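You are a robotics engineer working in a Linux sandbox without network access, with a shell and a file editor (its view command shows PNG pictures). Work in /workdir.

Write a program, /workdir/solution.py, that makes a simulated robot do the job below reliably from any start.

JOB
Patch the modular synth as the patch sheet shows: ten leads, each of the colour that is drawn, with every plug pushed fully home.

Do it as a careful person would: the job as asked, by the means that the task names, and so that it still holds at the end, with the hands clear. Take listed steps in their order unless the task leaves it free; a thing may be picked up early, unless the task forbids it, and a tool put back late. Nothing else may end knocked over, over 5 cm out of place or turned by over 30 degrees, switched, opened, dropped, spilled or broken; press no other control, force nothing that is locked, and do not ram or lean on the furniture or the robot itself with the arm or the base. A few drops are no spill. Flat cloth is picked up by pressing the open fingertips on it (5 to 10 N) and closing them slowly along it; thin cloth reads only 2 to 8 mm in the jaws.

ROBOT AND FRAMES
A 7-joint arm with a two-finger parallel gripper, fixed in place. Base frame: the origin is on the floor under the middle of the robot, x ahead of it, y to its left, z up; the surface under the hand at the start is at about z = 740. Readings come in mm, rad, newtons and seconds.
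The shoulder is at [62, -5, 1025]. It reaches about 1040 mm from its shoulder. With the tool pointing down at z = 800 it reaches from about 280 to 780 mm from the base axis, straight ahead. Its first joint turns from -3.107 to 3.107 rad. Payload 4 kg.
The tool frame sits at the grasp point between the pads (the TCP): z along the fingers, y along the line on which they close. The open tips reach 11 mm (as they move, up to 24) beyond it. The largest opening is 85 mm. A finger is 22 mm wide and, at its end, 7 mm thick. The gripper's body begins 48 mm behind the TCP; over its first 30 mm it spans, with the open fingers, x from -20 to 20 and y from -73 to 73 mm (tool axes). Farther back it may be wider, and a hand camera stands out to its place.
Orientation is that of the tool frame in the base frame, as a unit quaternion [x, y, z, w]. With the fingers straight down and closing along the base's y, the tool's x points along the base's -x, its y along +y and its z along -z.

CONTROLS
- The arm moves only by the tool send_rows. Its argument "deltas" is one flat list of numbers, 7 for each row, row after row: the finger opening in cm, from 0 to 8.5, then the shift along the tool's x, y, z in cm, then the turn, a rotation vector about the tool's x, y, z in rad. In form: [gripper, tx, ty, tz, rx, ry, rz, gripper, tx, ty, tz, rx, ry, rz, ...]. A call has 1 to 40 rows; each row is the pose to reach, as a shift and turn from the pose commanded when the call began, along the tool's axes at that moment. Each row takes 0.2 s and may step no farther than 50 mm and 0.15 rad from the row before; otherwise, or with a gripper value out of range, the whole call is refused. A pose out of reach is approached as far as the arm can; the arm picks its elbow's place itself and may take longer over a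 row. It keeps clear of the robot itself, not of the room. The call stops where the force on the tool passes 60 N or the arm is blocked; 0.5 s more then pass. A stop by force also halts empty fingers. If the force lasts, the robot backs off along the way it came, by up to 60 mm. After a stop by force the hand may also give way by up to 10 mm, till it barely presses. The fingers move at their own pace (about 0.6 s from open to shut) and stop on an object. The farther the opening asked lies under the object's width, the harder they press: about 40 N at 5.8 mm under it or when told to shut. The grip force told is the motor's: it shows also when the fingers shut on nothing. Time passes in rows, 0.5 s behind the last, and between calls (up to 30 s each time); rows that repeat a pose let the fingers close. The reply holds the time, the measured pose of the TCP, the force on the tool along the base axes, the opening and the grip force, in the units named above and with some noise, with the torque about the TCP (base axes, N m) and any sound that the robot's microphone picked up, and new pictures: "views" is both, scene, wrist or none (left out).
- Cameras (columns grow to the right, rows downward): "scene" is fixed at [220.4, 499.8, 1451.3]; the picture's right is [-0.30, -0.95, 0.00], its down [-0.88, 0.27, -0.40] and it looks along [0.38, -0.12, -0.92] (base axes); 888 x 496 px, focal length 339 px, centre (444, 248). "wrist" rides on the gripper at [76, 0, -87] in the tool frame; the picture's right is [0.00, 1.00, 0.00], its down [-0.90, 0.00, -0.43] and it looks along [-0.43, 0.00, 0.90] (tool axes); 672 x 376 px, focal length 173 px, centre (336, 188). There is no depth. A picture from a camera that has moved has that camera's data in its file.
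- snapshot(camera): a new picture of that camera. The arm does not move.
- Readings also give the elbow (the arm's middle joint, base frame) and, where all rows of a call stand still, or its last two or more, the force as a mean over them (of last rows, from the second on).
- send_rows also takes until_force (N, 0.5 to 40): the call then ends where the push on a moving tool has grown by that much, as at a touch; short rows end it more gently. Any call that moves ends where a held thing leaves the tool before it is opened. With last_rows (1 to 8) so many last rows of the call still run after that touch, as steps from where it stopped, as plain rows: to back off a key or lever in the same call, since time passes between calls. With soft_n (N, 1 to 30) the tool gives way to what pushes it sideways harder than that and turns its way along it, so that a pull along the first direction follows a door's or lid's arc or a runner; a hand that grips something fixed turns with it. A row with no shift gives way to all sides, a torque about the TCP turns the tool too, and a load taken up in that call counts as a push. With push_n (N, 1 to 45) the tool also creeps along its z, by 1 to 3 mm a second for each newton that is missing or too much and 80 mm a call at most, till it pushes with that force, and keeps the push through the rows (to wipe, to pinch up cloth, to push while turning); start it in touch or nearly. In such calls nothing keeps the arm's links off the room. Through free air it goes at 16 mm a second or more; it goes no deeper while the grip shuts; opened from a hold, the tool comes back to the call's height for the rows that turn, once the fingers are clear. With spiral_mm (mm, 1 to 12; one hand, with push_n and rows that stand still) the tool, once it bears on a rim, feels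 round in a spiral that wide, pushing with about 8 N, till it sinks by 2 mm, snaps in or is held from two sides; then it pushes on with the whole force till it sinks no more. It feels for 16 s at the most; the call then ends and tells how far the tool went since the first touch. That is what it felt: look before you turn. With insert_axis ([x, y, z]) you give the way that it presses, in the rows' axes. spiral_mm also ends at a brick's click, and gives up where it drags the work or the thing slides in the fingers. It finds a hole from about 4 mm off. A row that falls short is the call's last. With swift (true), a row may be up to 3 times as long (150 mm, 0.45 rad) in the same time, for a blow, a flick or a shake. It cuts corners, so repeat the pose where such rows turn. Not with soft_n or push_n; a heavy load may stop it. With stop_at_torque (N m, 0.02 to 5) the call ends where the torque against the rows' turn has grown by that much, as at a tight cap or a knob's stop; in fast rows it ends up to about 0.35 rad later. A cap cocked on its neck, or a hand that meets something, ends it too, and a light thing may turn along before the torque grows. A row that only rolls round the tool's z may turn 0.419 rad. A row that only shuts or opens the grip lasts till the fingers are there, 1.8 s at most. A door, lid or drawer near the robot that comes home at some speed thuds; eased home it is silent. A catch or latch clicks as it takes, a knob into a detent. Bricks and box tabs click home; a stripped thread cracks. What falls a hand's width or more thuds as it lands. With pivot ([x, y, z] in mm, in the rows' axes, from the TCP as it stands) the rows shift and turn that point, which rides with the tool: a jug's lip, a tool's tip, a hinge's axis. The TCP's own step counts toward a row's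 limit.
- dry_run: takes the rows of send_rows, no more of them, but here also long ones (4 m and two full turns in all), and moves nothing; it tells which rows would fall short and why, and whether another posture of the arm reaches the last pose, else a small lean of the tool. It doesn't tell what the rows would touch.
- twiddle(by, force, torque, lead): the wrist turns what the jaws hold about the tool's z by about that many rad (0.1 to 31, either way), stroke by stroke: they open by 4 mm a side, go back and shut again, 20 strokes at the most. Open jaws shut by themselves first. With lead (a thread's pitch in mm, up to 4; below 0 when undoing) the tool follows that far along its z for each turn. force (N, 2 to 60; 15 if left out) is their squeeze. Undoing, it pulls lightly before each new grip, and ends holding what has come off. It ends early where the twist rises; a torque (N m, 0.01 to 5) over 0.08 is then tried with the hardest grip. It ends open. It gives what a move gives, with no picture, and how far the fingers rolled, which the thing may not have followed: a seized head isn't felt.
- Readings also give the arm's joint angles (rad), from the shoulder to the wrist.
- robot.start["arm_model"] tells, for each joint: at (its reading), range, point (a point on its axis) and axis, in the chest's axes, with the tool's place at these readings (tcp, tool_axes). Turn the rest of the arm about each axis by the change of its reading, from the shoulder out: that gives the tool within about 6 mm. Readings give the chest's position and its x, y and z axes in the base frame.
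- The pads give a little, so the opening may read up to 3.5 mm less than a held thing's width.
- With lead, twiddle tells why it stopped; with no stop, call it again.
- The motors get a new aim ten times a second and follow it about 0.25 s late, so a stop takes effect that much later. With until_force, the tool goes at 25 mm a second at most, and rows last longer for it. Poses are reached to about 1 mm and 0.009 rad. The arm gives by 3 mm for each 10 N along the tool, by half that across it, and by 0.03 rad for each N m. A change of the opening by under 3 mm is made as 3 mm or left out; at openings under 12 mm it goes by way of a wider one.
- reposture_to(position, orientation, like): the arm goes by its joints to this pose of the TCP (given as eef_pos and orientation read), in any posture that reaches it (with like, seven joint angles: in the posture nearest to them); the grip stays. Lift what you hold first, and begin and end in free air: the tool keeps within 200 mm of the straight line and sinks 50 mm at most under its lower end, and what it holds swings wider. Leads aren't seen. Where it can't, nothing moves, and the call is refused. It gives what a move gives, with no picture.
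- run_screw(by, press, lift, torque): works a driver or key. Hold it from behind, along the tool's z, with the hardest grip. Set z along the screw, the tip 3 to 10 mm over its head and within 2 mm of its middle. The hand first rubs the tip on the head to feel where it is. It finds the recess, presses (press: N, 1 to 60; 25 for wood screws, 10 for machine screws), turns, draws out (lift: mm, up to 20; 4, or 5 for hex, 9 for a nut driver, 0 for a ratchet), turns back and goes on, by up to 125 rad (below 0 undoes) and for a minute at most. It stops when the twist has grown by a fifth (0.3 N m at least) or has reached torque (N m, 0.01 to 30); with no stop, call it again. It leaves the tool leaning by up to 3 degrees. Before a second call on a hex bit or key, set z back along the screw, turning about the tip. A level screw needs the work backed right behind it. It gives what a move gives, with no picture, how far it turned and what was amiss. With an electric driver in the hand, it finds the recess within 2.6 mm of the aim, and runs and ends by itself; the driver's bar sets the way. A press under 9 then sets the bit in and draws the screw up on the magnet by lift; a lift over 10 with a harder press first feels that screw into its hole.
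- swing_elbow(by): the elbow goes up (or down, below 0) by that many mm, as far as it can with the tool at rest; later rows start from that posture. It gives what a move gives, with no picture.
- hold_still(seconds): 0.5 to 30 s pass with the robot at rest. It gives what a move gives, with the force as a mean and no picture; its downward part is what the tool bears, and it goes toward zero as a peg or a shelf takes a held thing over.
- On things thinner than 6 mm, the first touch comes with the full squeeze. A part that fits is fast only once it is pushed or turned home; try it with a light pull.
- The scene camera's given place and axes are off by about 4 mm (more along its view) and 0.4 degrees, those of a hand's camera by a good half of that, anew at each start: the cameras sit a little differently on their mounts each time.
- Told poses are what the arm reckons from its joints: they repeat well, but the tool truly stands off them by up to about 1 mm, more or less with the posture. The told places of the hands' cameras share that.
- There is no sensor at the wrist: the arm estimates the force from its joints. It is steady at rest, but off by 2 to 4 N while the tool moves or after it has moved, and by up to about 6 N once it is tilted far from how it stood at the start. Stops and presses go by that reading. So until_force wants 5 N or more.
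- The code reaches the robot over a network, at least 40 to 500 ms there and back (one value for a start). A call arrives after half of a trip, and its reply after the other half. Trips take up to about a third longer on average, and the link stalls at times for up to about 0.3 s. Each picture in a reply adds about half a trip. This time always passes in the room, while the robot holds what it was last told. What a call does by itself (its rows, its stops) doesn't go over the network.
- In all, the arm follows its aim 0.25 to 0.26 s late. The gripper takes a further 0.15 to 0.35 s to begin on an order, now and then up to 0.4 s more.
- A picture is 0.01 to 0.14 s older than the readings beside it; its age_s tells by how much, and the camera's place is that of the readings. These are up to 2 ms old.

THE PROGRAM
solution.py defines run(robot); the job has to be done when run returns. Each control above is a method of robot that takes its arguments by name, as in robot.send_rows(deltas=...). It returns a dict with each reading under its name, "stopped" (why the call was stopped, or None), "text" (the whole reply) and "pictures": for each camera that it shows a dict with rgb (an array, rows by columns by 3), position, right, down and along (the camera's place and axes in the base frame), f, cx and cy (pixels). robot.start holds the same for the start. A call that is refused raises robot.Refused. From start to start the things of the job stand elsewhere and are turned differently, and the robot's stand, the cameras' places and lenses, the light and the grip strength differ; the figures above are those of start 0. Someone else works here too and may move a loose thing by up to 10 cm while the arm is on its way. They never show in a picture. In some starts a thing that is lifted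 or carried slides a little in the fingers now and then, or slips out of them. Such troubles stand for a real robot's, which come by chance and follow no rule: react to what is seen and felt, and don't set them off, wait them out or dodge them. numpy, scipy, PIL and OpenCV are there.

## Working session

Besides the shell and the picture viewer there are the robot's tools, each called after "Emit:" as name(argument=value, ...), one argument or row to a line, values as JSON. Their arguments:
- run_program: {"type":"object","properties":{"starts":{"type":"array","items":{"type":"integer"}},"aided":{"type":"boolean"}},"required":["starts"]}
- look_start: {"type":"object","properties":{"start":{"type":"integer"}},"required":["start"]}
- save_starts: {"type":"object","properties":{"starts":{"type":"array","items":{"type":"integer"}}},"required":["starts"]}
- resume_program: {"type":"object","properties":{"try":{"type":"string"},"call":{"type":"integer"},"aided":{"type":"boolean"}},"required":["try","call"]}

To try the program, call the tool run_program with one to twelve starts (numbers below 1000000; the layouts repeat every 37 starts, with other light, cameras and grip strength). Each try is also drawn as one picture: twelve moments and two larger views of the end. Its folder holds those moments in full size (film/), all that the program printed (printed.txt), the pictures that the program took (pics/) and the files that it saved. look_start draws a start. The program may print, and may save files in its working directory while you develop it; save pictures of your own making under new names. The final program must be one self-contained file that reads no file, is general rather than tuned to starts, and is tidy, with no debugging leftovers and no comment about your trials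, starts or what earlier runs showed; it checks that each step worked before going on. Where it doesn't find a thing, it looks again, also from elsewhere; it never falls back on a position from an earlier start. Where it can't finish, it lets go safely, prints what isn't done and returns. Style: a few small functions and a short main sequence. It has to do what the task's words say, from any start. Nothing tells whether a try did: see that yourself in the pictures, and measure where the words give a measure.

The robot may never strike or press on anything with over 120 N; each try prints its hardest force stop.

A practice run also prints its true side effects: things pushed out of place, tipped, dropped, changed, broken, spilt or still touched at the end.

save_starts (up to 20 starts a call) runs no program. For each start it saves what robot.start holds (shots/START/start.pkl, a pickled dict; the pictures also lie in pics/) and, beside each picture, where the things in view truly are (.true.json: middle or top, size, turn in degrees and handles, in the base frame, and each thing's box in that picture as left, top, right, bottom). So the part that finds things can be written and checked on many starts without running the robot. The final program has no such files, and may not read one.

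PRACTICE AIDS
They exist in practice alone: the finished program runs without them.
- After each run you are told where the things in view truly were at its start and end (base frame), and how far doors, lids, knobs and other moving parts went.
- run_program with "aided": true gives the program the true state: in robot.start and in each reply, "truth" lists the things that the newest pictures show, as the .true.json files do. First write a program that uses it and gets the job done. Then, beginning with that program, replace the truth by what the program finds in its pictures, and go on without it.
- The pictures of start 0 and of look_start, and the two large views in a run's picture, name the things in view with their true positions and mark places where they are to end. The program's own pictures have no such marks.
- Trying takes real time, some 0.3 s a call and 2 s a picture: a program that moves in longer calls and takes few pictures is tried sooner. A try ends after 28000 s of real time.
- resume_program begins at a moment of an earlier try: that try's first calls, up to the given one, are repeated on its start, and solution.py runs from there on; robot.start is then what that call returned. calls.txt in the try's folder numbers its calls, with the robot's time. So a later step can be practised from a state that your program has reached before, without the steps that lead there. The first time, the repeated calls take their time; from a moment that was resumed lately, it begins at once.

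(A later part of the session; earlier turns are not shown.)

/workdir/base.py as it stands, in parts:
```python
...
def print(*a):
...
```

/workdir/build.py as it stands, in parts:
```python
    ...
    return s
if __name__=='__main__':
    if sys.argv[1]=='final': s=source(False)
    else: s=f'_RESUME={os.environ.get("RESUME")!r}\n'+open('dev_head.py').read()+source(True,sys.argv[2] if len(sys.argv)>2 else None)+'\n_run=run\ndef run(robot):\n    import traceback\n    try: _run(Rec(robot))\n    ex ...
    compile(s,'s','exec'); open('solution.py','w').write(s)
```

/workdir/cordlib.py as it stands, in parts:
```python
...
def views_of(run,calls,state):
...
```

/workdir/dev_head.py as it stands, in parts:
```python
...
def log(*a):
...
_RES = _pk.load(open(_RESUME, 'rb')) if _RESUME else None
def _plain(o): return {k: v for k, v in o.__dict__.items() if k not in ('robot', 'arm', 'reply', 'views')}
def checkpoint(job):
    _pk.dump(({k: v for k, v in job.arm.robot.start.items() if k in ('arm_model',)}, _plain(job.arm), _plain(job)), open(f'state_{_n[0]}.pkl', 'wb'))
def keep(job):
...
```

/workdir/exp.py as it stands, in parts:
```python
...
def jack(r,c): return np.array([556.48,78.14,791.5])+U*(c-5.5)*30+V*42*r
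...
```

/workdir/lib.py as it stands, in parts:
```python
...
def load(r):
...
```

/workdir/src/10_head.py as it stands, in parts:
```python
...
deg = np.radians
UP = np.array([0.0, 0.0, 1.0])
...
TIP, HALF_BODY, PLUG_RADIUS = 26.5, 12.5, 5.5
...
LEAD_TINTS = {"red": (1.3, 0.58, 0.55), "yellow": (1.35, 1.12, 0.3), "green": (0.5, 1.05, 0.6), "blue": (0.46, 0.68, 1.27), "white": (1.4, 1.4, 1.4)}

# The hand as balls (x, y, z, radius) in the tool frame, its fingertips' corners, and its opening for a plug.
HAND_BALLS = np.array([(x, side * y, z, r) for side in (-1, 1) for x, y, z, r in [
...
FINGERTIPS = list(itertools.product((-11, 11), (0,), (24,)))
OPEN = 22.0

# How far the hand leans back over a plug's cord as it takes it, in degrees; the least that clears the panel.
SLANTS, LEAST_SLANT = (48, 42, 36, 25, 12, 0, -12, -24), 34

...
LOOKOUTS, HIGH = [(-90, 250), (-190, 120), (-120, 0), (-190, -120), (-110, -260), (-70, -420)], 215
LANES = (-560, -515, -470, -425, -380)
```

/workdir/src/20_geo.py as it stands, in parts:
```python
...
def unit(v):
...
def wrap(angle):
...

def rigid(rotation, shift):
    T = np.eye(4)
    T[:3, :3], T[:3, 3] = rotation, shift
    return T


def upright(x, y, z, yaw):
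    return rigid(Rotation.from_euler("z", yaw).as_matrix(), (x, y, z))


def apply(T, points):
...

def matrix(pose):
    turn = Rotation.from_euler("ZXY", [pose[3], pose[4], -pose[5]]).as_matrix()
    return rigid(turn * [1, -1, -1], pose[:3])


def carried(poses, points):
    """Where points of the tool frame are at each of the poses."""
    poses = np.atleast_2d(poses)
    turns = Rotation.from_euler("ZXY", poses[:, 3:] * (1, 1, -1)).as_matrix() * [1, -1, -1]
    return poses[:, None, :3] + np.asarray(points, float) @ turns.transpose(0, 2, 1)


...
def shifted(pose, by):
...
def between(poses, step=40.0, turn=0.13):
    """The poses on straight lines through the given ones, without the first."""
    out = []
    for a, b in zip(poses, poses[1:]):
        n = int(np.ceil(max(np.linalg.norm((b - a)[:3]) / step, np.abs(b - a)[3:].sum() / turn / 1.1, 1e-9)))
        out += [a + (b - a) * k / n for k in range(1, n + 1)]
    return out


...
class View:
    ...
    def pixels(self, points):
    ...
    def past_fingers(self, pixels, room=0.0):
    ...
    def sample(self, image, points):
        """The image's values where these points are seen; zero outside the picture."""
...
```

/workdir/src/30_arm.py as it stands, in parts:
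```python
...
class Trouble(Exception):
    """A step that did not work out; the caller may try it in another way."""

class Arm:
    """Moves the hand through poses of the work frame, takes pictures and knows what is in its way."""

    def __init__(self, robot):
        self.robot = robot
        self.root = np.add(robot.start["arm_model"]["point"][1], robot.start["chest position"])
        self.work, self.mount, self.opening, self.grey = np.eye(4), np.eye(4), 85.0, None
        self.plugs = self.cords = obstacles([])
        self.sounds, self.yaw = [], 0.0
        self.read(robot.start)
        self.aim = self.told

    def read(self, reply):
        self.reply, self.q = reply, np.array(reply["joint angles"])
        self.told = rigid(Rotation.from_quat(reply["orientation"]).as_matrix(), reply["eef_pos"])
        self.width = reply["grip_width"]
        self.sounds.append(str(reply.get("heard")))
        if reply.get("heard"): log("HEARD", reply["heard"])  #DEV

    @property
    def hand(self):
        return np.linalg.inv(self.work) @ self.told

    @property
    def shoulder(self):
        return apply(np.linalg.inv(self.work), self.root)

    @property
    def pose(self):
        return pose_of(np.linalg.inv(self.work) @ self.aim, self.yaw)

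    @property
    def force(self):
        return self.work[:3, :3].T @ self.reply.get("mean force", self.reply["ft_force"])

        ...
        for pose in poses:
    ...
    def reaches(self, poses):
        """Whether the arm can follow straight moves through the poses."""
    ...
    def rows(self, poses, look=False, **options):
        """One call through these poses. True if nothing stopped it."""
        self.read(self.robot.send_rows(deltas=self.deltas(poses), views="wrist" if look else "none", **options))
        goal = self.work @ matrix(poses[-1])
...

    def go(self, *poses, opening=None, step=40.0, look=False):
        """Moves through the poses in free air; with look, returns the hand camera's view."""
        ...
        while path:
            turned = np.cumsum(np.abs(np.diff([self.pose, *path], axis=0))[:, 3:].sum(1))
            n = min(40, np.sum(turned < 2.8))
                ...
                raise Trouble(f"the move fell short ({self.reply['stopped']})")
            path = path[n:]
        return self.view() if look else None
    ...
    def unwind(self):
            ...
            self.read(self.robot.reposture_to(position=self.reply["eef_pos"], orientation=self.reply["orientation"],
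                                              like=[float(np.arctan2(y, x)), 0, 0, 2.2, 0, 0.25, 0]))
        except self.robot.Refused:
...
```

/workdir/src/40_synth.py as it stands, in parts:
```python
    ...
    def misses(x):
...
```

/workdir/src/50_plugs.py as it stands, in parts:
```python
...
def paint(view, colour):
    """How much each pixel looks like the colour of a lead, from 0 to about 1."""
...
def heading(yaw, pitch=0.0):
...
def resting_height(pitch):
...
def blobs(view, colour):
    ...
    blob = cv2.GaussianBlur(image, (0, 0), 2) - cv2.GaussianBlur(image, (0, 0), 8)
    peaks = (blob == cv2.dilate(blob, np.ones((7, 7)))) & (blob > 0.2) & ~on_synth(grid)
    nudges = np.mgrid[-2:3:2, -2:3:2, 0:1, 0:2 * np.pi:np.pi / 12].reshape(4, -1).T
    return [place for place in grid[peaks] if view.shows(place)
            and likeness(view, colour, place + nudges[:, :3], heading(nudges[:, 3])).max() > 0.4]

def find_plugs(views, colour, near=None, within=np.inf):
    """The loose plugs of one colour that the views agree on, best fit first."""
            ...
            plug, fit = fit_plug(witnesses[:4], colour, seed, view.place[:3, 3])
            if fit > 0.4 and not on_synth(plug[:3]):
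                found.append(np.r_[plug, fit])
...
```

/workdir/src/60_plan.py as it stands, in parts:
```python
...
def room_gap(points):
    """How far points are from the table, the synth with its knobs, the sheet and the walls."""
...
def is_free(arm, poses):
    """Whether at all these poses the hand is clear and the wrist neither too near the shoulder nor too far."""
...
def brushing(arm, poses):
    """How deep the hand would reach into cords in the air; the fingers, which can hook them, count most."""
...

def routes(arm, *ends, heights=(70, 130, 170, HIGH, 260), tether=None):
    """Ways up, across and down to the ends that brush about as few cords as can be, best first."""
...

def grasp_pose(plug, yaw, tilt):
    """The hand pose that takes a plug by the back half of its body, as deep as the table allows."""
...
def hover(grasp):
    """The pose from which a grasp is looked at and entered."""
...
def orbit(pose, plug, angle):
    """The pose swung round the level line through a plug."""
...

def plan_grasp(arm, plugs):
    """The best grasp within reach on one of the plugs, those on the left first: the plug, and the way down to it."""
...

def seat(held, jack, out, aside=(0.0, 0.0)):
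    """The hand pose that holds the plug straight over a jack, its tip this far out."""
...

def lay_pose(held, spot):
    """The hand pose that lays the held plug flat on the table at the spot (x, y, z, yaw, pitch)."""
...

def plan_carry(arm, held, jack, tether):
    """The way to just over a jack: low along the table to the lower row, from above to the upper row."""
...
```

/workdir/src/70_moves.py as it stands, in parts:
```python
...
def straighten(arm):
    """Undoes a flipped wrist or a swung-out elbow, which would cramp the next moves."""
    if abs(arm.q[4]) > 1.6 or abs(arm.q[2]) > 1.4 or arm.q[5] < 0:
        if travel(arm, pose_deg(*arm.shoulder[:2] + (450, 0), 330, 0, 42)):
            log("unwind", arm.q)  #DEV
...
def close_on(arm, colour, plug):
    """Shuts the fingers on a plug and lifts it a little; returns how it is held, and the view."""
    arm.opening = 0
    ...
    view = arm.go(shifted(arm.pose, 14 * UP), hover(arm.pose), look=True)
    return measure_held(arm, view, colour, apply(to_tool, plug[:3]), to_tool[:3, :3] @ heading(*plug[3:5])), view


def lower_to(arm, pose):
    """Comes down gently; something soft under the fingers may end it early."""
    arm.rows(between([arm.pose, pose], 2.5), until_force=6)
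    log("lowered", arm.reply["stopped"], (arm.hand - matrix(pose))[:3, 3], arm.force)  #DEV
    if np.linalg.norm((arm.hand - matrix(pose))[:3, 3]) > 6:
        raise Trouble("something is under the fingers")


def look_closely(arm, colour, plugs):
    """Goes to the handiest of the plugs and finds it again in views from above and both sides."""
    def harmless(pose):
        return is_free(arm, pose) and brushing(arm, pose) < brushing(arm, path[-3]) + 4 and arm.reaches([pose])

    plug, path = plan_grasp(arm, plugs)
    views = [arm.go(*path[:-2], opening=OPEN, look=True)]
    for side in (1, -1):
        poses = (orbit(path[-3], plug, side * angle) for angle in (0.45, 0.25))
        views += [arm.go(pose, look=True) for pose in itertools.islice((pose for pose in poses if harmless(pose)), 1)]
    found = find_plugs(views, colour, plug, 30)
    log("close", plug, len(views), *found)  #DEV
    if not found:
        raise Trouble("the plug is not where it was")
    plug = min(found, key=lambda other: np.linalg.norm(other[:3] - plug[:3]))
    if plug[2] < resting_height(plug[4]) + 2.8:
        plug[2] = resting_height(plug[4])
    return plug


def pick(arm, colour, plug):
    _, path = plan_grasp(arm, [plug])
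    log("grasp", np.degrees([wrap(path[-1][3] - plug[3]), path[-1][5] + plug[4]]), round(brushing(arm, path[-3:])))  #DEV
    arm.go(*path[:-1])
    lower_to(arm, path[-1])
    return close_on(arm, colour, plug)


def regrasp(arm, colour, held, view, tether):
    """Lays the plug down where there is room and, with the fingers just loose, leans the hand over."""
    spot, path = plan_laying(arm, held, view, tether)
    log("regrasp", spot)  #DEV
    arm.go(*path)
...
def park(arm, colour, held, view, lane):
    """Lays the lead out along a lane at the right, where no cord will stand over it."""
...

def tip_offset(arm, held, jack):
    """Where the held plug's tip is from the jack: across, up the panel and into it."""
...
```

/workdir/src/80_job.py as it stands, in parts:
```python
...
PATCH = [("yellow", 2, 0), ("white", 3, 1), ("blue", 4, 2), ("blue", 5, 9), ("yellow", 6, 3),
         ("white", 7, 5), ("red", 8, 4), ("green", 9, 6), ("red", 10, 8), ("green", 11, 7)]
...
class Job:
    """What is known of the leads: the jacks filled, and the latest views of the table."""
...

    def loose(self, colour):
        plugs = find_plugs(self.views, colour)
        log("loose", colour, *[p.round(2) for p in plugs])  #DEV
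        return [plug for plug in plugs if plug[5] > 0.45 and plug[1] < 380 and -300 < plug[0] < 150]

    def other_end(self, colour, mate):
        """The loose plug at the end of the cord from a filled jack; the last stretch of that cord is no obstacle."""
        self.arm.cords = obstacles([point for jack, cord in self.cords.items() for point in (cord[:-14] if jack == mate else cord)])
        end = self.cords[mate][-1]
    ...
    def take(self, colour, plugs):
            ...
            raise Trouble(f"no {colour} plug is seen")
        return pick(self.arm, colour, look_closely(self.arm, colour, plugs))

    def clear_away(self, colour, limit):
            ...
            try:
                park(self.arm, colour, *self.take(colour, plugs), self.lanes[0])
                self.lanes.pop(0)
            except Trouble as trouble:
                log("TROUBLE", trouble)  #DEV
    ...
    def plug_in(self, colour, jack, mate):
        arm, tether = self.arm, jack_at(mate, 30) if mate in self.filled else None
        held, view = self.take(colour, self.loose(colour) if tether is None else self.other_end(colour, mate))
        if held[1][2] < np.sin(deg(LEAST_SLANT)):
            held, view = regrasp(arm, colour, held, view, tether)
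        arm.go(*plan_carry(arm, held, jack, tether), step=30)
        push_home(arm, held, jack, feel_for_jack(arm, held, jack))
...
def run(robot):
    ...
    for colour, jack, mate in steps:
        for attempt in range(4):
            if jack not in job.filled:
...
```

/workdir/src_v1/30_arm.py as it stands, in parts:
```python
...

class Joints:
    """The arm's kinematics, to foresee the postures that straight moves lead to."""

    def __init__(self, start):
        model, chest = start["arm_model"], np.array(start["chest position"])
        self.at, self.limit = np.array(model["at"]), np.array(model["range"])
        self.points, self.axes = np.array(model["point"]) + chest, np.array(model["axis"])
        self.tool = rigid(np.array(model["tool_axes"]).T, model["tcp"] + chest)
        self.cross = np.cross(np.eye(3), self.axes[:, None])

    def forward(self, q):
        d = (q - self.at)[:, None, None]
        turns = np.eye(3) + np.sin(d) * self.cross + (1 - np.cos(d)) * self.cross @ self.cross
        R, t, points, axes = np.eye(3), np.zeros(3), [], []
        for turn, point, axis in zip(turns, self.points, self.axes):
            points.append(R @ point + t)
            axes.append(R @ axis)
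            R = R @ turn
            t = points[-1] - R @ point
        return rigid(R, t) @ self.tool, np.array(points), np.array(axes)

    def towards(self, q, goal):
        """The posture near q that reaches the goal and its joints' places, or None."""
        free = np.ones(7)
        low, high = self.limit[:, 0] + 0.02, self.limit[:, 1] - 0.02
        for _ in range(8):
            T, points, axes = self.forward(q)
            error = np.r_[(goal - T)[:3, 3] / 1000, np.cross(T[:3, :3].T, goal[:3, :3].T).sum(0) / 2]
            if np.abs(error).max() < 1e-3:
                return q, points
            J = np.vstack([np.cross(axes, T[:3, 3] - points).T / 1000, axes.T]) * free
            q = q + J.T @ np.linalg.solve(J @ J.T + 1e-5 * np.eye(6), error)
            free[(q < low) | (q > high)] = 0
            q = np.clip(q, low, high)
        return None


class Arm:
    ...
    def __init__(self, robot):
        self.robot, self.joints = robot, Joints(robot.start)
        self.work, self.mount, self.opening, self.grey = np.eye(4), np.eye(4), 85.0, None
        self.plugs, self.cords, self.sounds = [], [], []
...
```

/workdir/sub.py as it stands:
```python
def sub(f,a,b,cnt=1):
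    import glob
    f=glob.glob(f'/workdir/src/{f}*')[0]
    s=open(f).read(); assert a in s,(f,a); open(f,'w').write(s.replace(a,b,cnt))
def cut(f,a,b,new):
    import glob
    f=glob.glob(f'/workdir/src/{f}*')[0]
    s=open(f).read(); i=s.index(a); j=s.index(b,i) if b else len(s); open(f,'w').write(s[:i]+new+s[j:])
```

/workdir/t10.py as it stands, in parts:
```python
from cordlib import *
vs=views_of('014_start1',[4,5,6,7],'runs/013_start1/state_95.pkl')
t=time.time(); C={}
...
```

View /workdir/v/a.png

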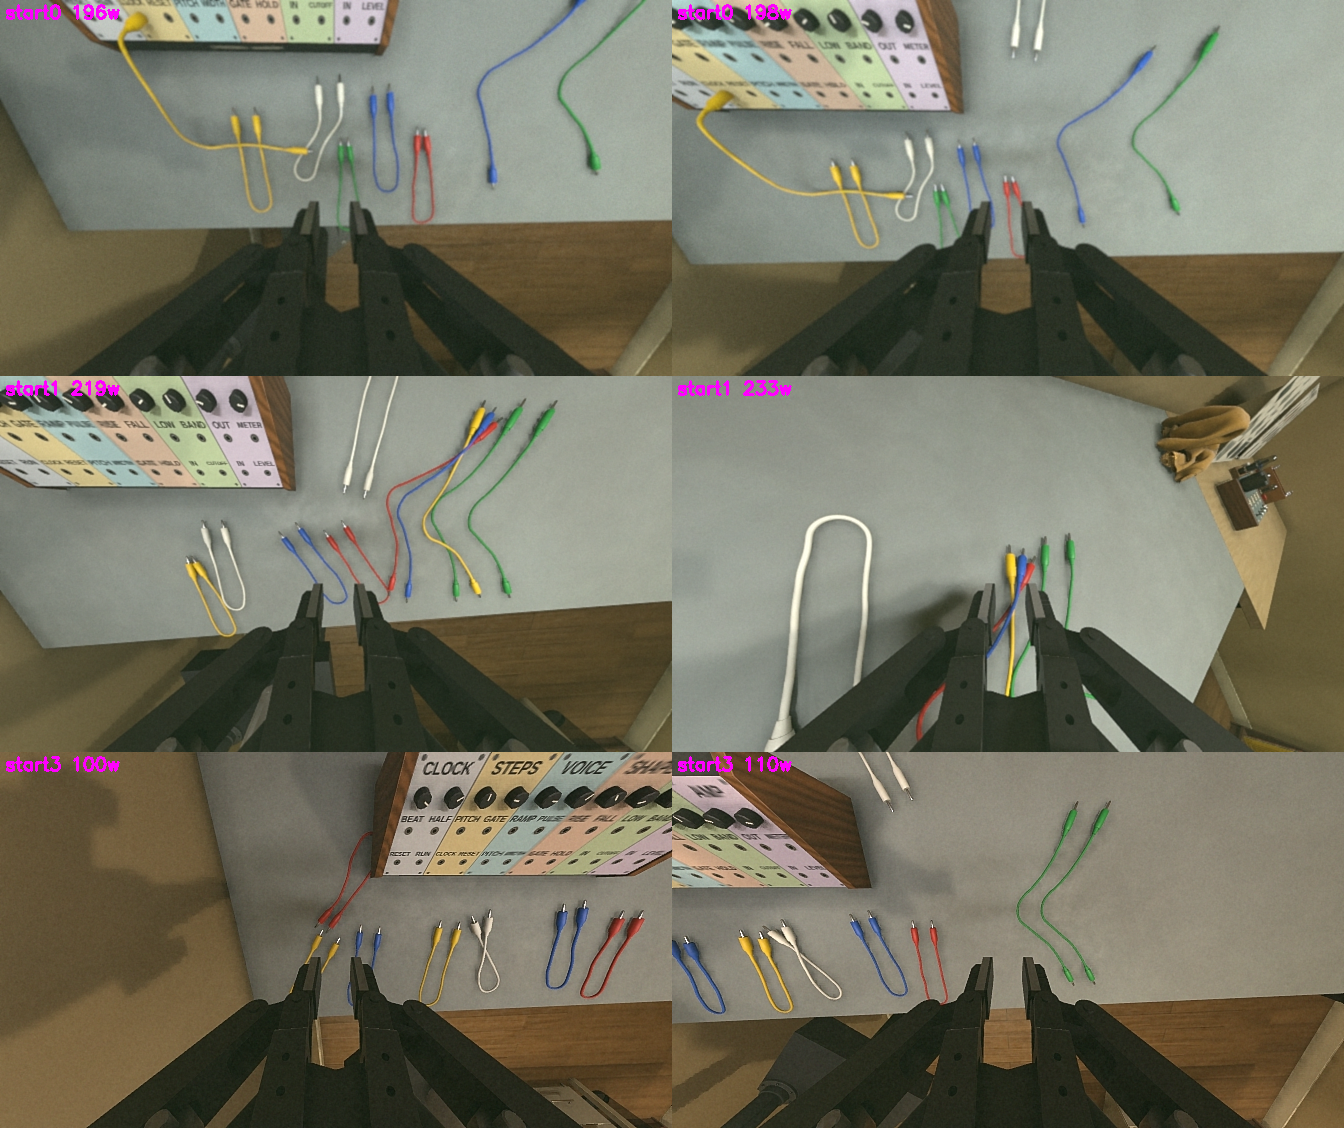

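```bash
cd /workdir && cat > t14.py <<'E'
from lib import *
src=open('src_v1/30_arm.py').read(); exec(src[src.index('class Joints'):src.index('class Arm')])
def told(o): return rigid(Rotation.from_quat(o['orientation']).as_matrix(),o['eef_pos'])
D=[]
for r in ('015_start0','015_start1','015_start3','013_start1','013_start0'):
    L=load(r); J=Joints(L[0][2]); prev=L[0][2]
    for i,(n,kw,o) in enumerate(L[1:],1):
        if 'joint angles' not in o: continue
        if n=='send_rows' and not o['stopped'] and 'out of reach' not in o['text']:
            q0,q1=np.array(prev['joint angles']),np.array(o['joint angles'])
            if np.abs(q1-q0).max()>0.5:
                T=J.forward(q0)[0]
                D.append((r,i,J,q0,q1,[T@rigid(Rotation.from_rotvec(d[4:]).as_matrix(),d[1:4]*10) for d in np.array(kw['deltas']).reshape(-1,7)]))
        prev=o
def sim(J,q,goals,lam=1e-5,w=np.ones(7),rot=1.0,k=0,rest=np.zeros(7),its=3,cap=9):
    lo,hi=J.limit.T
    for goal in goals:
        for _ in range(its):
            T,P,A=J.forward(q)
            e=np.r_[(goal-T)[:3,3]/1000,rot*np.cross(T[:3,:3].T,goal[:3,:3].T).sum(0)/2]
            M=np.vstack([np.cross(A,T[:3,3]-P).T/1000,rot*A.T])*w
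            Pi=M.T@np.linalg.inv(M@M.T+lam*np.eye(6))
            dq=w*(Pi@e+k*(np.eye(7)-Pi@M)@((rest-q)))
            dq*=min(1,cap/np.abs(dq).max())
            q=np.clip(q+dq,lo,hi)
    return q
def ev(**kw):
    E=np.array([(np.abs((q:=sim(J,q0,G,**kw))-q1).max(),np.linalg.norm(J.forward(q)[1][3]-J.forward(q1)[1][3])) for r,i,J,q0,q1,G in D])
    print(kw,np.percentile(E[:,0],[50,75,90,97]),np.percentile(E[:,1],[50,75,90,97]).round()); return E
if __name__=='__main__':
    print(len(D))
    ev(); ev(lam=1e-3,its=6); ev(lam=1e-3,rot=.3,its=6); ev(k=.01,rest=np.array([0,0,0,1.3,0,0,0])); ev(k=.03,rest=np.array([0,0,0,1.3,0,0,0]))
    E=ev(k=.003,rest=np.array([0,0,0,1.3,0,0,0]))
    for j in np.argsort(-E[:,0])[:8]: r,i,J,q0,q1,G=D[j]; print(r,i,q0,q1,sim(J,q0,G))
E
python3 t14.py
```

```text
246
{} [0.02 0.06 0.22 0.64] [  3.   8.  39. 111.]
{'lam': 0.001, 'its': 6} [0.02 0.05 0.18 0.47] [  3.   7.  30. 102.]
{'lam': 0.001, 'rot': 0.3, 'its': 6} [0.02 0.05 0.17 0.46] [  3.   6.  30. 103.]
{'k': 0.01, 'rest': array([0. , 0. , 0. , 1.3, 0. , 0. , 0. ])} [0.07 0.15 0.28 1.05] [  9.  27.  49. 136.]
{'k': 0.03, 'rest': array([0. , 0. , 0. , 1.3, 0. , 0. , 0. ])} [0.15 0.31 0.56 1.57] [ 19.  46. 102. 195.]
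{'k': 0.003, 'rest': array([0. , 0. , 0. , 1.3, 0. , 0. , 0. ])} [0.04 0.08 0.18 0.99] [  5.  14.  31. 123.]
015_start3 67 [ 1.17  0.54  0.31  2.51 -0.51 -0.44 -0.14] [-0.49  1.52 -1.48  1.22 -1.35 -0.95  2.6 ] [ 3.02 -1.03  2.97  1.26 -0.26  0.27  0.61]
015_start1 104 [-0.62  1.44  0.64  0.04 -0.61  1.87  0.12] [-0.38  0.52  0.6   1.56 -0.44  1.08  1.01] [-3.05 -1.01  3.05  2.53  3.05  2.04 -1.92]
015_start3 207 [-0.1   0.73 -0.21  1.11  0.05  1.2   0.67] [ 2.68  1.28  1.29  2.35 -2.08  0.35  0.64] [ 2.56  1.05  1.01  2.36 -0.21 -0.19 -1.19]
015_start3 187 [ 1.84  0.78 -0.13  2.1  -1.55 -0.89  0.36] [ 2.58 -1.32  2.07  1.62 -0.85 -0.57  1.8 ] [ 3.05 -0.99  3.05  1.6  -2.47  0.33  2.73]
015_start0 156 [ 0.67  1.18  0.93  1.41 -2.02  0.68  1.49] [ 2.11  0.69  2.17  2.16 -1.25  1.11  1.24] [ 2.64  0.27  2.23  2.17 -0.83  0.56  0.88]
015_start1 74 [ 2.15 -0.96  2.62  1.16  0.49  0.93 -0.07] [ 1.81  0.26  2.23  2.16 -0.79  0.54  0.84] [ 1.69  0.32  2.17  2.17 -0.91  0.61  0.95]
015_start3 178 [ 0.28  0.75  0.6   1.14 -0.53  1.28  1.03] [ 1.85  0.69  0.02  2.03 -1.82 -0.65  0.7 ] [ 2.59  1.09  1.25  2.06 -1.07  0.42 -0.25]
015_start0 125 [ 0.57  1.2   0.91  1.29 -1.95  0.68  1.44] [ 0.42 -0.09 -0.29  2.13 -0.14  0.37  0.17] [ 2.7   0.24  2.24  2.16 -0.77  0.53  0.83]
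```

```bash
cd /workdir && python3 - <<'E'
from sub import *
sub('10','(48, 42, 36, 25, 12, 0, -12, -24), 34','(48, 42, 36, 24, 12, 0), 34')
sub('10','OPEN = 22.0','OPEN, NARROW = 22.0, 16.0')
sub('10','its opening for a plug','its openings for a plug')
sub('20','''def carried(poses, points):
    """Where points of the tool frame are at each of the poses."""
    poses = np.atleast_2d(poses)
    turns = Rotation.from_euler("ZXY", poses[:, 3:] * (1, 1, -1)).as_matrix() * [1, -1, -1]
    return poses[:, None, :3] + np.asarray(points, float) @ turns.transpose(0, 2, 1)
''','''def carried(poses, points):
    """Where points of the tool frame are at each of the poses."""
    frames = matrix(np.atleast_2d(poses))
    return frames[:, None, :3, 3] + np.asarray(points, float) @ frames[:, :3, :3].transpose(0, 2, 1)
''')
cut('20','def rigid','def upright','''def rigid(rotation, shift):
    T = np.zeros((*np.shape(shift)[:-1], 4, 4))
    T[..., :3, :3], T[..., :3, 3], T[..., 3, 3] = rotation, shift, 1
    return T


''')
cut('20','def matrix','def carried','''def matrix(pose):
    return rigid(Rotation.from_euler("ZXY", pose[..., 3:] * (1, 1, -1)).as_matrix() * [1, -1, -1], pose[..., :3])


''')
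sub('20','out += [a + (b - a) * k / n for k in range(1, n + 1)]','out.extend(np.linspace(a, b, n + 1)[1:])')
sub('30','class Arm:','''class Joints:
    """The arm's kinematics, to foresee the postures that straight moves lead to."""

    def __init__(self, start):
        model, chest = start["arm_model"], np.array(start["chest position"])
        self.at, self.limits = np.array(model["at"]), np.array(model["range"]).T
        self.points, self.axes = np.array(model["point"]) + chest, np.array(model["axis"])
        self.tool = rigid(np.array(model["tool_axes"]).T, model["tcp"] + chest)
        self.cross = np.cross(np.eye(3), self.axes[:, None])

    def forward(self, q):
        """For many postures at once: the tool's frame, and the joints' places and axes."""
        d = (q - self.at).T[..., None, None]
        R, t, points, axes = np.tile(np.eye(3), (len(q), 1, 1)), 0, [], []
        for angle, cross, point, axis in zip(d, self.cross, self.points, self.axes):
            points.append(R @ point + t)
            axes.append(R @ axis)
            R = R @ (np.eye(3) + np.sin(angle) * cross + (1 - np.cos(angle)) * (cross @ cross))
            t = points[-1] - R @ point
        return rigid(R, t) @ self.tool, np.stack(points, 1), np.stack(axes, 1)

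    def towards(self, q, goals):
        """The postures after the least joint motion towards the goals, their joints' places and their misses."""
        for _ in range(3):
            T, points, axes = self.forward(q)
            error = np.hstack([(goals - T)[:, :3, 3] / 1000, 0.15 * np.cross(T[:, :3, :3], goals[:, :3, :3], axis=1).sum(2)])
            J = np.dstack([np.cross(axes, T[:, None, :3, 3] - points) / 1000, 0.3 * axes])
            q = np.clip(q + (J @ np.linalg.solve(J.transpose(0, 2, 1) @ J + 3e-4 * np.eye(6), error[..., None]))[..., 0], *self.limits)
        return q, points, 1000 * np.linalg.norm(error, axis=1)


def elbow_aside(shoulder, elbow, wrist):
    """How far the elbow is out of the upright plane through shoulder and wrist."""
    return np.abs((unit(np.cross(wrist - shoulder, UP)) * (elbow - shoulder)).sum(-1))


class Arm:''')
cut('30','        self.robot = robot\n','        self.work,','        self.robot, self.joints = robot, Joints(robot.start)\n')
cut('30','    @property\n    def shoulder','    @property\n    def pose','''    @property
    def shoulder(self):
        return apply(np.linalg.inv(self.work), self.joints.points[1])

    @property
    def lean(self):
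        return elbow_aside(self.joints.points[1], np.array(self.reply["elbow"]), apply(self.told, (0, 0, -310)))

    def bearing(self, place):
        return np.arctan2(*(place[:3] - self.shoulder)[1::-1])

''')
cut('30','            turned = np.cumsum','            path = path[n:]','''            if self.lean > 150:
                log("swing", self.lean, self.q)  #DEV
                self.read(self.robot.swing_elbow(by=300))
                log("swung", self.lean, self.q)  #DEV
            n = min(len(path), 12)
            if not self.rows(path[:n], look and n == len(path)):
                log(self.reply["text"].split("elbow")[1][:200].replace("\\n", " "))  #DEV
                raise Trouble(f"the move fell short ({self.reply['stopped']})")
''')
# planner
cut('60','def routes','def grasp_pose','''def strains(arm, paths):
    """For each path, how awkward the postures along it would be; infinite where the arm fails or meets the room."""
    paths = [[arm.pose, *between([arm.pose, *path], 45.0, 0.16)] for path in paths]
    q, to_work, total = np.tile(arm.q, (len(paths), 1)), np.linalg.inv(arm.work), 0
    for step in range(max(map(len, paths))):
        q, joints, miss = arm.joints.towards(q, arm.work @ matrix(np.array([path[min(step, len(path) - 1)] for path in paths])))
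        shoulder, elbow, wrist = apply(to_work, joints[:, [1, 3, 5]]).transpose(1, 0, 2)
        strain = 3 * np.maximum(elbow_aside(shoulder, elbow, wrist) - 70, 0) + 400 * np.maximum(np.abs(q[:, 4]) - 1.7, 0)
        clear = room_gap(np.linspace(elbow, wrist, 4)).min(0) > 50
        total = total + np.where((miss < 10) & (clear | (step < 2)), strain, np.inf) / 30
    return total + strain


def rank(arm, paths, tether=None):
    """(cost, path) for the few best of the paths that are clear, by length, cords brushed and postures."""
    priced, here = {}, arm.pose
    for path in paths:
        poses = np.array([here, *between([here, *path], 20.0, 0.2)])
        slack = tether is None or np.linalg.norm(poses[:, :3] - tether, axis=1).max() < max(250, np.linalg.norm(here[:3] - tether) + 5)
        if slack and is_free(arm, poses[min(2, len(poses) - 1):]):
            length = np.linalg.norm(np.diff(poses, axis=0) * (1, 1, 1, 100, 100, 100), axis=1).sum()
            priced[round(length + 8 * brushing(arm, poses))] = path
    costs = [cost for cost in sorted(priced) if cost < min(priced) + 500][:40]
    totals = costs + strains(arm, [priced[cost] for cost in costs]) if costs else []
    return [(totals[k], priced[costs[k]]) for k in np.argsort(totals)[:3] if totals[k] < np.inf]


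def routes(arm, *ends, heights=(70, 130, 170, HIGH, 260), tether=None):
    """The best ways up, across and down to the ends."""
    def gate(pose, top, style, front):
        turn = np.r_[pose[3], pose[4:] * style] if style is not None else np.r_[arm.bearing(pose), 0, abs(pose[5])]
        x = min(pose[0], front)
        return [np.r_[x, pose[1:3], turn]] * int(x < pose[0]) + [np.r_[x, pose[1], max(top, pose[2] - 40), turn]]

    choices = itertools.product(heights, (1, 0.5, 0, None), (np.inf, -175), (np.inf, -175))
    ways = [[]] + [gate(arm.pose, top, style, out) + gate(ends[0], top, style, back)[::-1] for top, style, out, back in choices]
    return rank(arm, [way + list(ends) for way in ways], tether) if is_free(arm, ends) else []


def first_in_reach(arm, ranked):
    return next((path for _, path in ranked if arm.reaches(path)), None)


def best_option(arm, options, **limits):
    """Of options (cost, thing, ends), the thing and the way to its ends that are cheapest together, or None."""
    best = (np.inf, None)
    for cost, thing, ends in sorted(options, key=lambda option: option[0])[:20]:
        if cost + 1 < best[0]:
            ranked = [(total, path) for total, path in routes(arm, *ends, **limits)[:2] if cost + total / 300 < best[0]]
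            path = first_in_reach(arm, ranked)
            best = (cost + ranked[0][0] / 300, (thing, path)) if path else best
    return best[1]


def turned_round(plug):
    return np.r_[plug[:3], plug[3] + np.pi, -plug[4], plug[5:]]


def clutter(views, points):
    """How surely leads lie at each of the points, from 0 to 1."""
    seen = [np.where(view.past_fingers(view.pixels(points)), np.max([view.sample(paint(view, colour), points) for colour in LEAD_TINTS], 0), 1)
            for view in views]
    return np.clip(np.min(seen, 0) * 2.5 - 0.5, 0, 1)


''')
cut('60','def plan_grasp','def seat','''def crowding(views, grasp, opening):
    """How much of other leads lies where the fingers would come down or close."""
    grid = np.mgrid[-12:11:3, 8.5:opening / 2 + 7.6:1.5, 0:1].reshape(3, -1).T
    x, y, _ = apply(matrix(grasp), (-4, 0, 20))
    return clutter(views, apply(upright(x, y, 6, grasp[3]), np.vstack([grid, grid * (1, -1, 1)]))).sum() / 12


def plan_grasp(arm, plugs, views):
    """The best grasp within reach on one of the plugs, those on the left first: (plug, opening), and the way down."""
    options = []
    for plug, backwards, slant, skew in itertools.product(plugs, (False, True), SLANTS, (0, 10, -10, 20, -20)):
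        taken, bearing = turned_round(plug) if backwards else plug, arm.bearing(plug)
        yaw = bearing + wrap(taken[3] + deg(skew) - bearing)
        grasp = grasp_pose(taken, yaw, deg(slant) - taken[4] * (not backwards))
        way_in = [hover(grasp), shifted(grasp, 14 * UP), grasp]
        if abs(yaw - bearing) < deg(150) and is_free(arm, way_in):
            cost = 6 + abs(slant - 12) / 24 + backwards if backwards or slant < LEAST_SLANT else (48 - slant) / 12
            crowd, opening = min((crowding(views, grasp, opening) + 0.3 * (opening < OPEN), opening) for opening in (OPEN, NARROW))
            cost += (skew / 12) ** 2 + 2 * crowd + brushing(arm, between([way_in[0], *way_in], 20.0)) / 10 - plug[1] / 25
            options.append((cost, (plug, opening), way_in))
    plan = best_option(arm, options)
    if not plan:
        raise Trouble("no way to take the plug")
    return plan


''')
cut('60','def lay_pose','def plan_carry','''def lay_pose(arm, held, spot):
    """The hand pose that lays the held plug flat on the table at the spot (x, y, z, yaw, pitch)."""
    middle, axis = held
    yaw = arm.bearing(spot) + wrap(spot[3] + np.pi * (axis[0] < 0) - arm.bearing(spot))
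    pose = np.array([0, 0, 0, yaw, 0, np.arctan(axis[2] / axis[0])])
    pose = shifted(pose, spot[:3] - apply(matrix(pose), middle))
    return shifted(pose, max(0.5 - apply(matrix(pose), FINGERTIPS)[:, 2].min(), 0) * UP)


def plan_laying(arm, held, views, tether):
    """The way to a free spot at which the held plug can be laid down and then taken at a slant."""
    here, options = apply(arm.hand, held[0]), []
    footprint = np.mgrid[-24:25:4, -16:17:4, 0:1].reshape(3, -1).T
    for x, y, yaw in itertools.product(range(-180, -50, 20), here[1] + np.arange(-120, 121, 20), deg(np.arange(-120, 106, 15))):
        spot = np.array([x, y, PLUG_RADIUS, yaw, 0])
        laid, slanted = lay_pose(arm, held, spot), grasp_pose(spot, yaw, deg(48))
        ends = [shifted(laid, 14 * UP), laid, hover(laid)]
        if (tether is None or np.linalg.norm(spot[:3] - tether) < 230) and is_free(arm, ends + [slanted, hover(slanted)]):
            cost = np.linalg.norm(spot[:2] - here[:2]) / 80 + abs(laid[3] - arm.pose[3]) + brushing(arm, ends + [slanted]) / 10
            options.append((cost + 6 * clutter(views, apply(upright(x, y, 3, yaw), footprint)).mean(), spot, ends))
    plan = best_option(arm, options, heights=(50, 90, 130, 180), tether=tether)
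    if not plan:
        raise Trouble("no place to lay the plug down")
    return plan[1][:-1]


def plan_ferry(arm, held, lane):
    """The way that lifts a lead clear of the table and lays it out along a lane, or None."""
    def aloft(x, y, reach):
        place = np.array([x, y, 365.0])
        tilt = np.arcsin(np.clip((np.linalg.norm((place - arm.shoulder)[:2]) - reach) / 310, 0, 0.8))
        return np.r_[place, arm.bearing(place), 0, tilt]

    backwards, paths = held[1][0] < 0, []
    for reach, far, yaw in itertools.product((330, 400, 470), (80, 40), deg([-15, -35])):
        laid = lay_pose(arm, held, np.array([far - 260 * backwards, lane, PLUG_RADIUS, yaw + np.pi * backwards, 0]))
        across = [aloft(-165, y, reach) for y in np.linspace(arm.pose[1], lane, 4)]
        paths.append(across[:4 - backwards] + [aloft(far, lane, reach)] * int(backwards) + [shifted(laid, 20 * UP), laid, hover(laid)])
    path = first_in_reach(arm, rank(arm, paths))
    return path and path[:-1]


''')
sub('70','''    if abs(arm.q[4]) > 1.6 or abs(arm.q[2]) > 1.4 or arm.q[5] < 0:
''','''    if arm.lean > 60:
        arm.read(arm.robot.swing_elbow(by=300))
    if abs(arm.q[4]) > 1.4 or abs(arm.q[2]) > 1.2 or arm.q[5] < 0:
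''')
sub('70','(450, 0), 330, 0, 42)','(480, 0), 300, 0, 42)')
sub('30','0, 0, 2.2, 0, 0.25, 0]','0.1, 0, 2.1, 0, 0.25, 0]')
cut('70','def lower_to','def tip_offset','''def lower_to(arm, pose):
    """Comes down gently, and tells how far above the pose something under the hand has ended it."""
    arm.rows(between([arm.pose, pose], 2.5), until_force=6)
    log("lowered", bool(arm.reply["stopped"]), (arm.hand - matrix(pose))[:3, 3], arm.force)  #DEV
    return arm.hand[2, 3] - pose[2]


def look_closely(arm, colour, plugs, views):
    """Goes to the handiest of the plugs and finds it again in views from above and both sides."""
    def harmless(pose):
        return is_free(arm, pose) and brushing(arm, pose) < brushing(arm, path[-3]) + 4 and arm.reaches([pose])

    (plug, _), path = plan_grasp(arm, plugs, views)
    views = [arm.go(*path[:-2], opening=OPEN, look=True)]
    for side in (1, -1):
        poses = (orbit(path[-3], plug, side * angle) for angle in (0.4, 0.22))
        views += [arm.go(pose, look=True) for pose in itertools.islice(filter(harmless, poses), 1)]
    arm.go(path[-3])
    found = [other for other in find_plugs(views, colour, plug, 30) if other[5] > 0.42]
    log("close", plug, len(views), *found)  #DEV
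    if not found:
        raise Trouble("the plug is not where it was")
    plug = min(found, key=lambda other: np.linalg.norm(other[:3] - plug[:3]))
    if plug[2] < resting_height(plug[4]) + 2.8:
        plug[2] = resting_height(plug[4])
    return plug, views


def pick(arm, colour, plugs, views):
    """Takes one of the plugs and tells how it is held."""
    plug, views = look_closely(arm, colour, plugs, views)
    (_, opening), path = plan_grasp(arm, [plug], views)
    log("grasp", np.degrees([wrap(path[-1][3] - plug[3]), path[-1][5] + plug[4]]), round(brushing(arm, path[-3:])), round(10 * crowding(views, path[-1], opening)))  #DEV
    arm.go(*path[:-1], opening=opening)
    if lower_to(arm, path[-1]) > 6:
        raise Trouble("something is under the fingers")
    return close_on(arm, colour, plug)


def put_down(arm, path):
    """Lays the held plug on the table at the end of the path and backs off."""
    arm.go(*path[:-1], step=35)
    lower_to(arm, path[-1])
    arm.go(opening=OPEN)
    arm.go(shifted(arm.pose, 14 * UP), shifted(arm.pose, 28 * UP - 30 * matrix(arm.pose)[:3, 2]))


''')
sub('70','returns how it is held, and the view','returns its middle and axis in the tool frame')
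sub('70','heading(*plug[3:5])), view','heading(*plug[3:5]))')
sub('50','heading(nudges[:, 3])).max() > 0.4]','heading(nudges[:, 3])).max() > 0.33]')
sub('50','if fit > 0.4 and not','if fit > 0.3 and not')
sub('50','(blob > 0.2)','(blob > 0.17)')
cut('80','    def loose(','    def other_end','''    def loose(self, colour):
        """The best candidates for the plugs of a colour that are in no jack."""
        plugs = [plug for plug in find_plugs(self.views, colour) if plug[1] < 380 and -300 < plug[0] < 170]
        log("loose", colour, *[p[[0, 1, 2, 3, 5]].round(2) for p in plugs])  #DEV
        count = 2 * sum(patch[0] == colour for patch in PATCH) - list(self.filled.values()).count(colour)
        return [plug for plug in plugs[:count] if plug[5] > 0.55 * plugs[0][5]]

''')
sub('80','pick(self.arm, colour, look_closely(self.arm, colour, plugs))','pick(self.arm, colour, plugs, self.views)')
sub('80','''                park(self.arm, colour, *self.take(colour, plugs), self.lanes[0])
                self.lanes.pop(0)
''','''                held = self.take(colour, plugs)
                lanes = ((lane, plan_ferry(self.arm, held, lane)) for lane in self.lanes)
                lane, path = next(((lane, path) for lane, path in lanes if path), (None, None))
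                if not path:
                    raise Trouble("no way to a lane")
                log("lane", lane)  #DEV
                self.lanes.remove(lane)
                put_down(self.arm, path)
''')
cut('80','        held, view = self.take','        arm.go(*plan_carry','''        held = self.take(colour, self.loose(colour) if tether is None else self.other_end(colour, mate))
        if held[1][0] < 0 or held[1][2] < np.sin(deg(LEAST_SLANT)):
            log("regrasp")  #DEV
            return put_down(arm, plan_laying(arm, held, self.views, tether))
''')
sub('80','for attempt in range(4)','for attempt in range(5)')
s=open('dev_head.py').read().replace("'robot', 'arm',","'robot', 'joints', 'arm',").replace("{k: v for k, v in job.arm.robot.start.items() if k in ('arm_model',)}","{k: v for k, v in job.arm.robot.start.items() if k in ('arm_model', 'chest position')}")
open('dev_head.py','w').write(s)
E
cat > t15.py <<'E'
from cordlib import *
class Fake:
    def __init__(s,st): s.start=st
    def dry_run(s,deltas): return {}
def at(run,call,state):
    L=load(run); arm=Arm(Fake(L[0][2])); st=pickle.load(open(f'runs/{run}/state_{state}.pkl','rb'))
    arm.__dict__.update(st[1]); arm.read(L[call][2]); arm.aim=arm.told
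    job=Job(arm); job.__dict__.update(st[2])
    cs=[i for i in range(call+1) if L[i][2].get('pictures')][-6:]
    job.views=views_of(run,cs,f'runs/{run}/state_{state}.pkl'); return arm,job
if __name__=='__main__':
  for run,c,col in (('015_start3',205,'blue'),('015_start0',56,'red'),('015_start1',87,'red'),('015_start1',25,'green'),('015_start0',200,'yellow')):
    arm,job=at(run,c,c); t=time.time()
    P=job.loose(col); (plug,op),path=plan_grasp(arm,P,job.views); print(time.time()-t,plug,op,strains(arm,[path])); print(np.array(path))
    q=arm.q[None]
    for p in between([arm.pose,*path,path[-3]]): q=arm.joints.towards(q,arm.work@matrix(p[None]))[0]
    print(q); to=np.linalg.inv(matrix(path[-1])); held=(apply(to,plug[:3]),to[:3,:3]@heading(*plug[3:5]))
    arm.q=q[0]; arm.aim=arm.told=arm.work@matrix(path[-3]); arm.yaw=path[-3][3]
    t=time.time(); print([plan_ferry(arm,held,l) is not None for l in LANES],time.time()-t)
    t=time.time(); print(plan_laying(arm,held,job.views,None)[-1],time.time()-t)
E
python3 t15.py
```

```text
loose blue [ -86.83 -149.33    6.54    0.21    0.64] [ -80.7  -182.5     6.73    0.21    0.61] [-123.1   206.41    7.39   -0.14    0.59] [-126.2   172.52    7.28   -0.1     0.58]
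2.0880017280578613 [-123.1   206.41    7.39   -0.14   -0.05    0.59] 22.0 [0.43]
[[-177.28  213.8    78.05   -0.14    0.      0.79]
 [-138.67  208.54   39.23   -0.14    0.      0.79]
 [-138.67  208.54   25.23   -0.14    0.      0.79]]
[[ 2.09  0.72  0.39  2.32 -1.27 -0.5   0.08]]
[False, False, False, False, False] 0.2440509796142578
[-174.72  231.68   25.7     0.      0.      0.73] 1.3324823379516602
loose red [102.72 288.38  11.18   2.83   0.7 ] [ 86.3  260.12   9.58   2.78   0.66] [-141.8  -299.92    6.82    0.06    0.54] [-143.7  -266.      6.76    0.06    0.53]
1.4370341300964355 [102.72 288.38  11.18   2.83  -0.37   0.7 ] 22.0 [0.]
[[ -70.96 -421.11  176.36    0.     -0.      0.14]
 [  72.08  293.75  170.     -0.14    0.      0.42]
 [  72.08  293.75   96.27   -0.14    0.      0.42]
 [  94.23  290.64   46.02   -0.14    0.      0.42]
 [  94.23  290.64   32.02   -0.14    0.      0.42]]
[[ 1.29  1.24 -0.    0.46  0.29  1.12 -0.75]]
[True, True, True, True, True] 0.2754395008087158
[-166.86  162.69   25.15    2.62    0.      0.8 ] 0.4521484375
loose red [ 33.72 308.12   7.06  -2.72   0.7 ] [ -88.01 -280.45    6.8     0.37    0.68] [ -95.6  -247.13    6.85    0.35    0.66] [ 43.93 276.19   6.81  -2.83   0.64]
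1.0822396278381348 [ 33.72 308.12   7.06  -2.72  -0.18   0.7 ] 22.0 [0.]
[[ 19.   301.5   94.06   0.42   0.     0.21]
 [ 29.43 306.19  40.26   0.42   0.     0.21]
 [ 29.43 306.19  26.26   0.42   0.     0.21]]
[[ 0.59  0.89 -0.09  1.2   0.17  0.87 -0.41]]
[True, True, True, True, True] 0.28875064849853516
[-51.89 303.43  26.88   3.14   0.     0.39] 1.5617070198059082
loose green [-99.35  42.45   7.14   0.43   0.55] [-111.4  -133.49    6.95   -0.01    0.55] [-111.19  -99.49    6.98   -0.01    0.54] [-121.14   71.33    7.05    0.37    0.53]
1.2851462364196777 [-121.14   71.33    7.05    0.37   -0.05    0.53] 22.0 [14.15]
[[-138.96   64.47   93.71    0.37    0.      0.26]
 [-125.94   69.49   40.51    0.37    0.      0.26]
 [-125.94   69.49   26.51    0.37    0.      0.26]]
[[ 0.87  0.45  0.58  2.25 -0.74  0.32  0.59]]
[True, True, True, True, True] 0.23809456825256348
[-161.09   82.24   26.26    1.31    0.      0.21] 2.673403024673462
loose yellow [-115.37    4.79    6.21    0.03    0.43] [-116.39   38.79    6.5     0.03    0.42] [-155.87  -62.35   10.71   -1.64    0.39]
1.6266858577728271 [-116.39   38.79    6.5     0.03   -0.03    0.42] 22.0 [0.]
[[-169.53   37.31   79.34    0.03    0.      0.76]
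 [-131.66   38.37   39.47    0.03    0.      0.76]
 [-131.66   38.37   25.47    0.03    0.      0.76]]
[[ 0.9   0.68 -0.18  2.36 -0.4  -0.69  0.21]]
[True, True, True, True, True] 0.2395627498626709
[-194.76   97.73   25.7     0.      0.      0.73] 2.267404556274414
```

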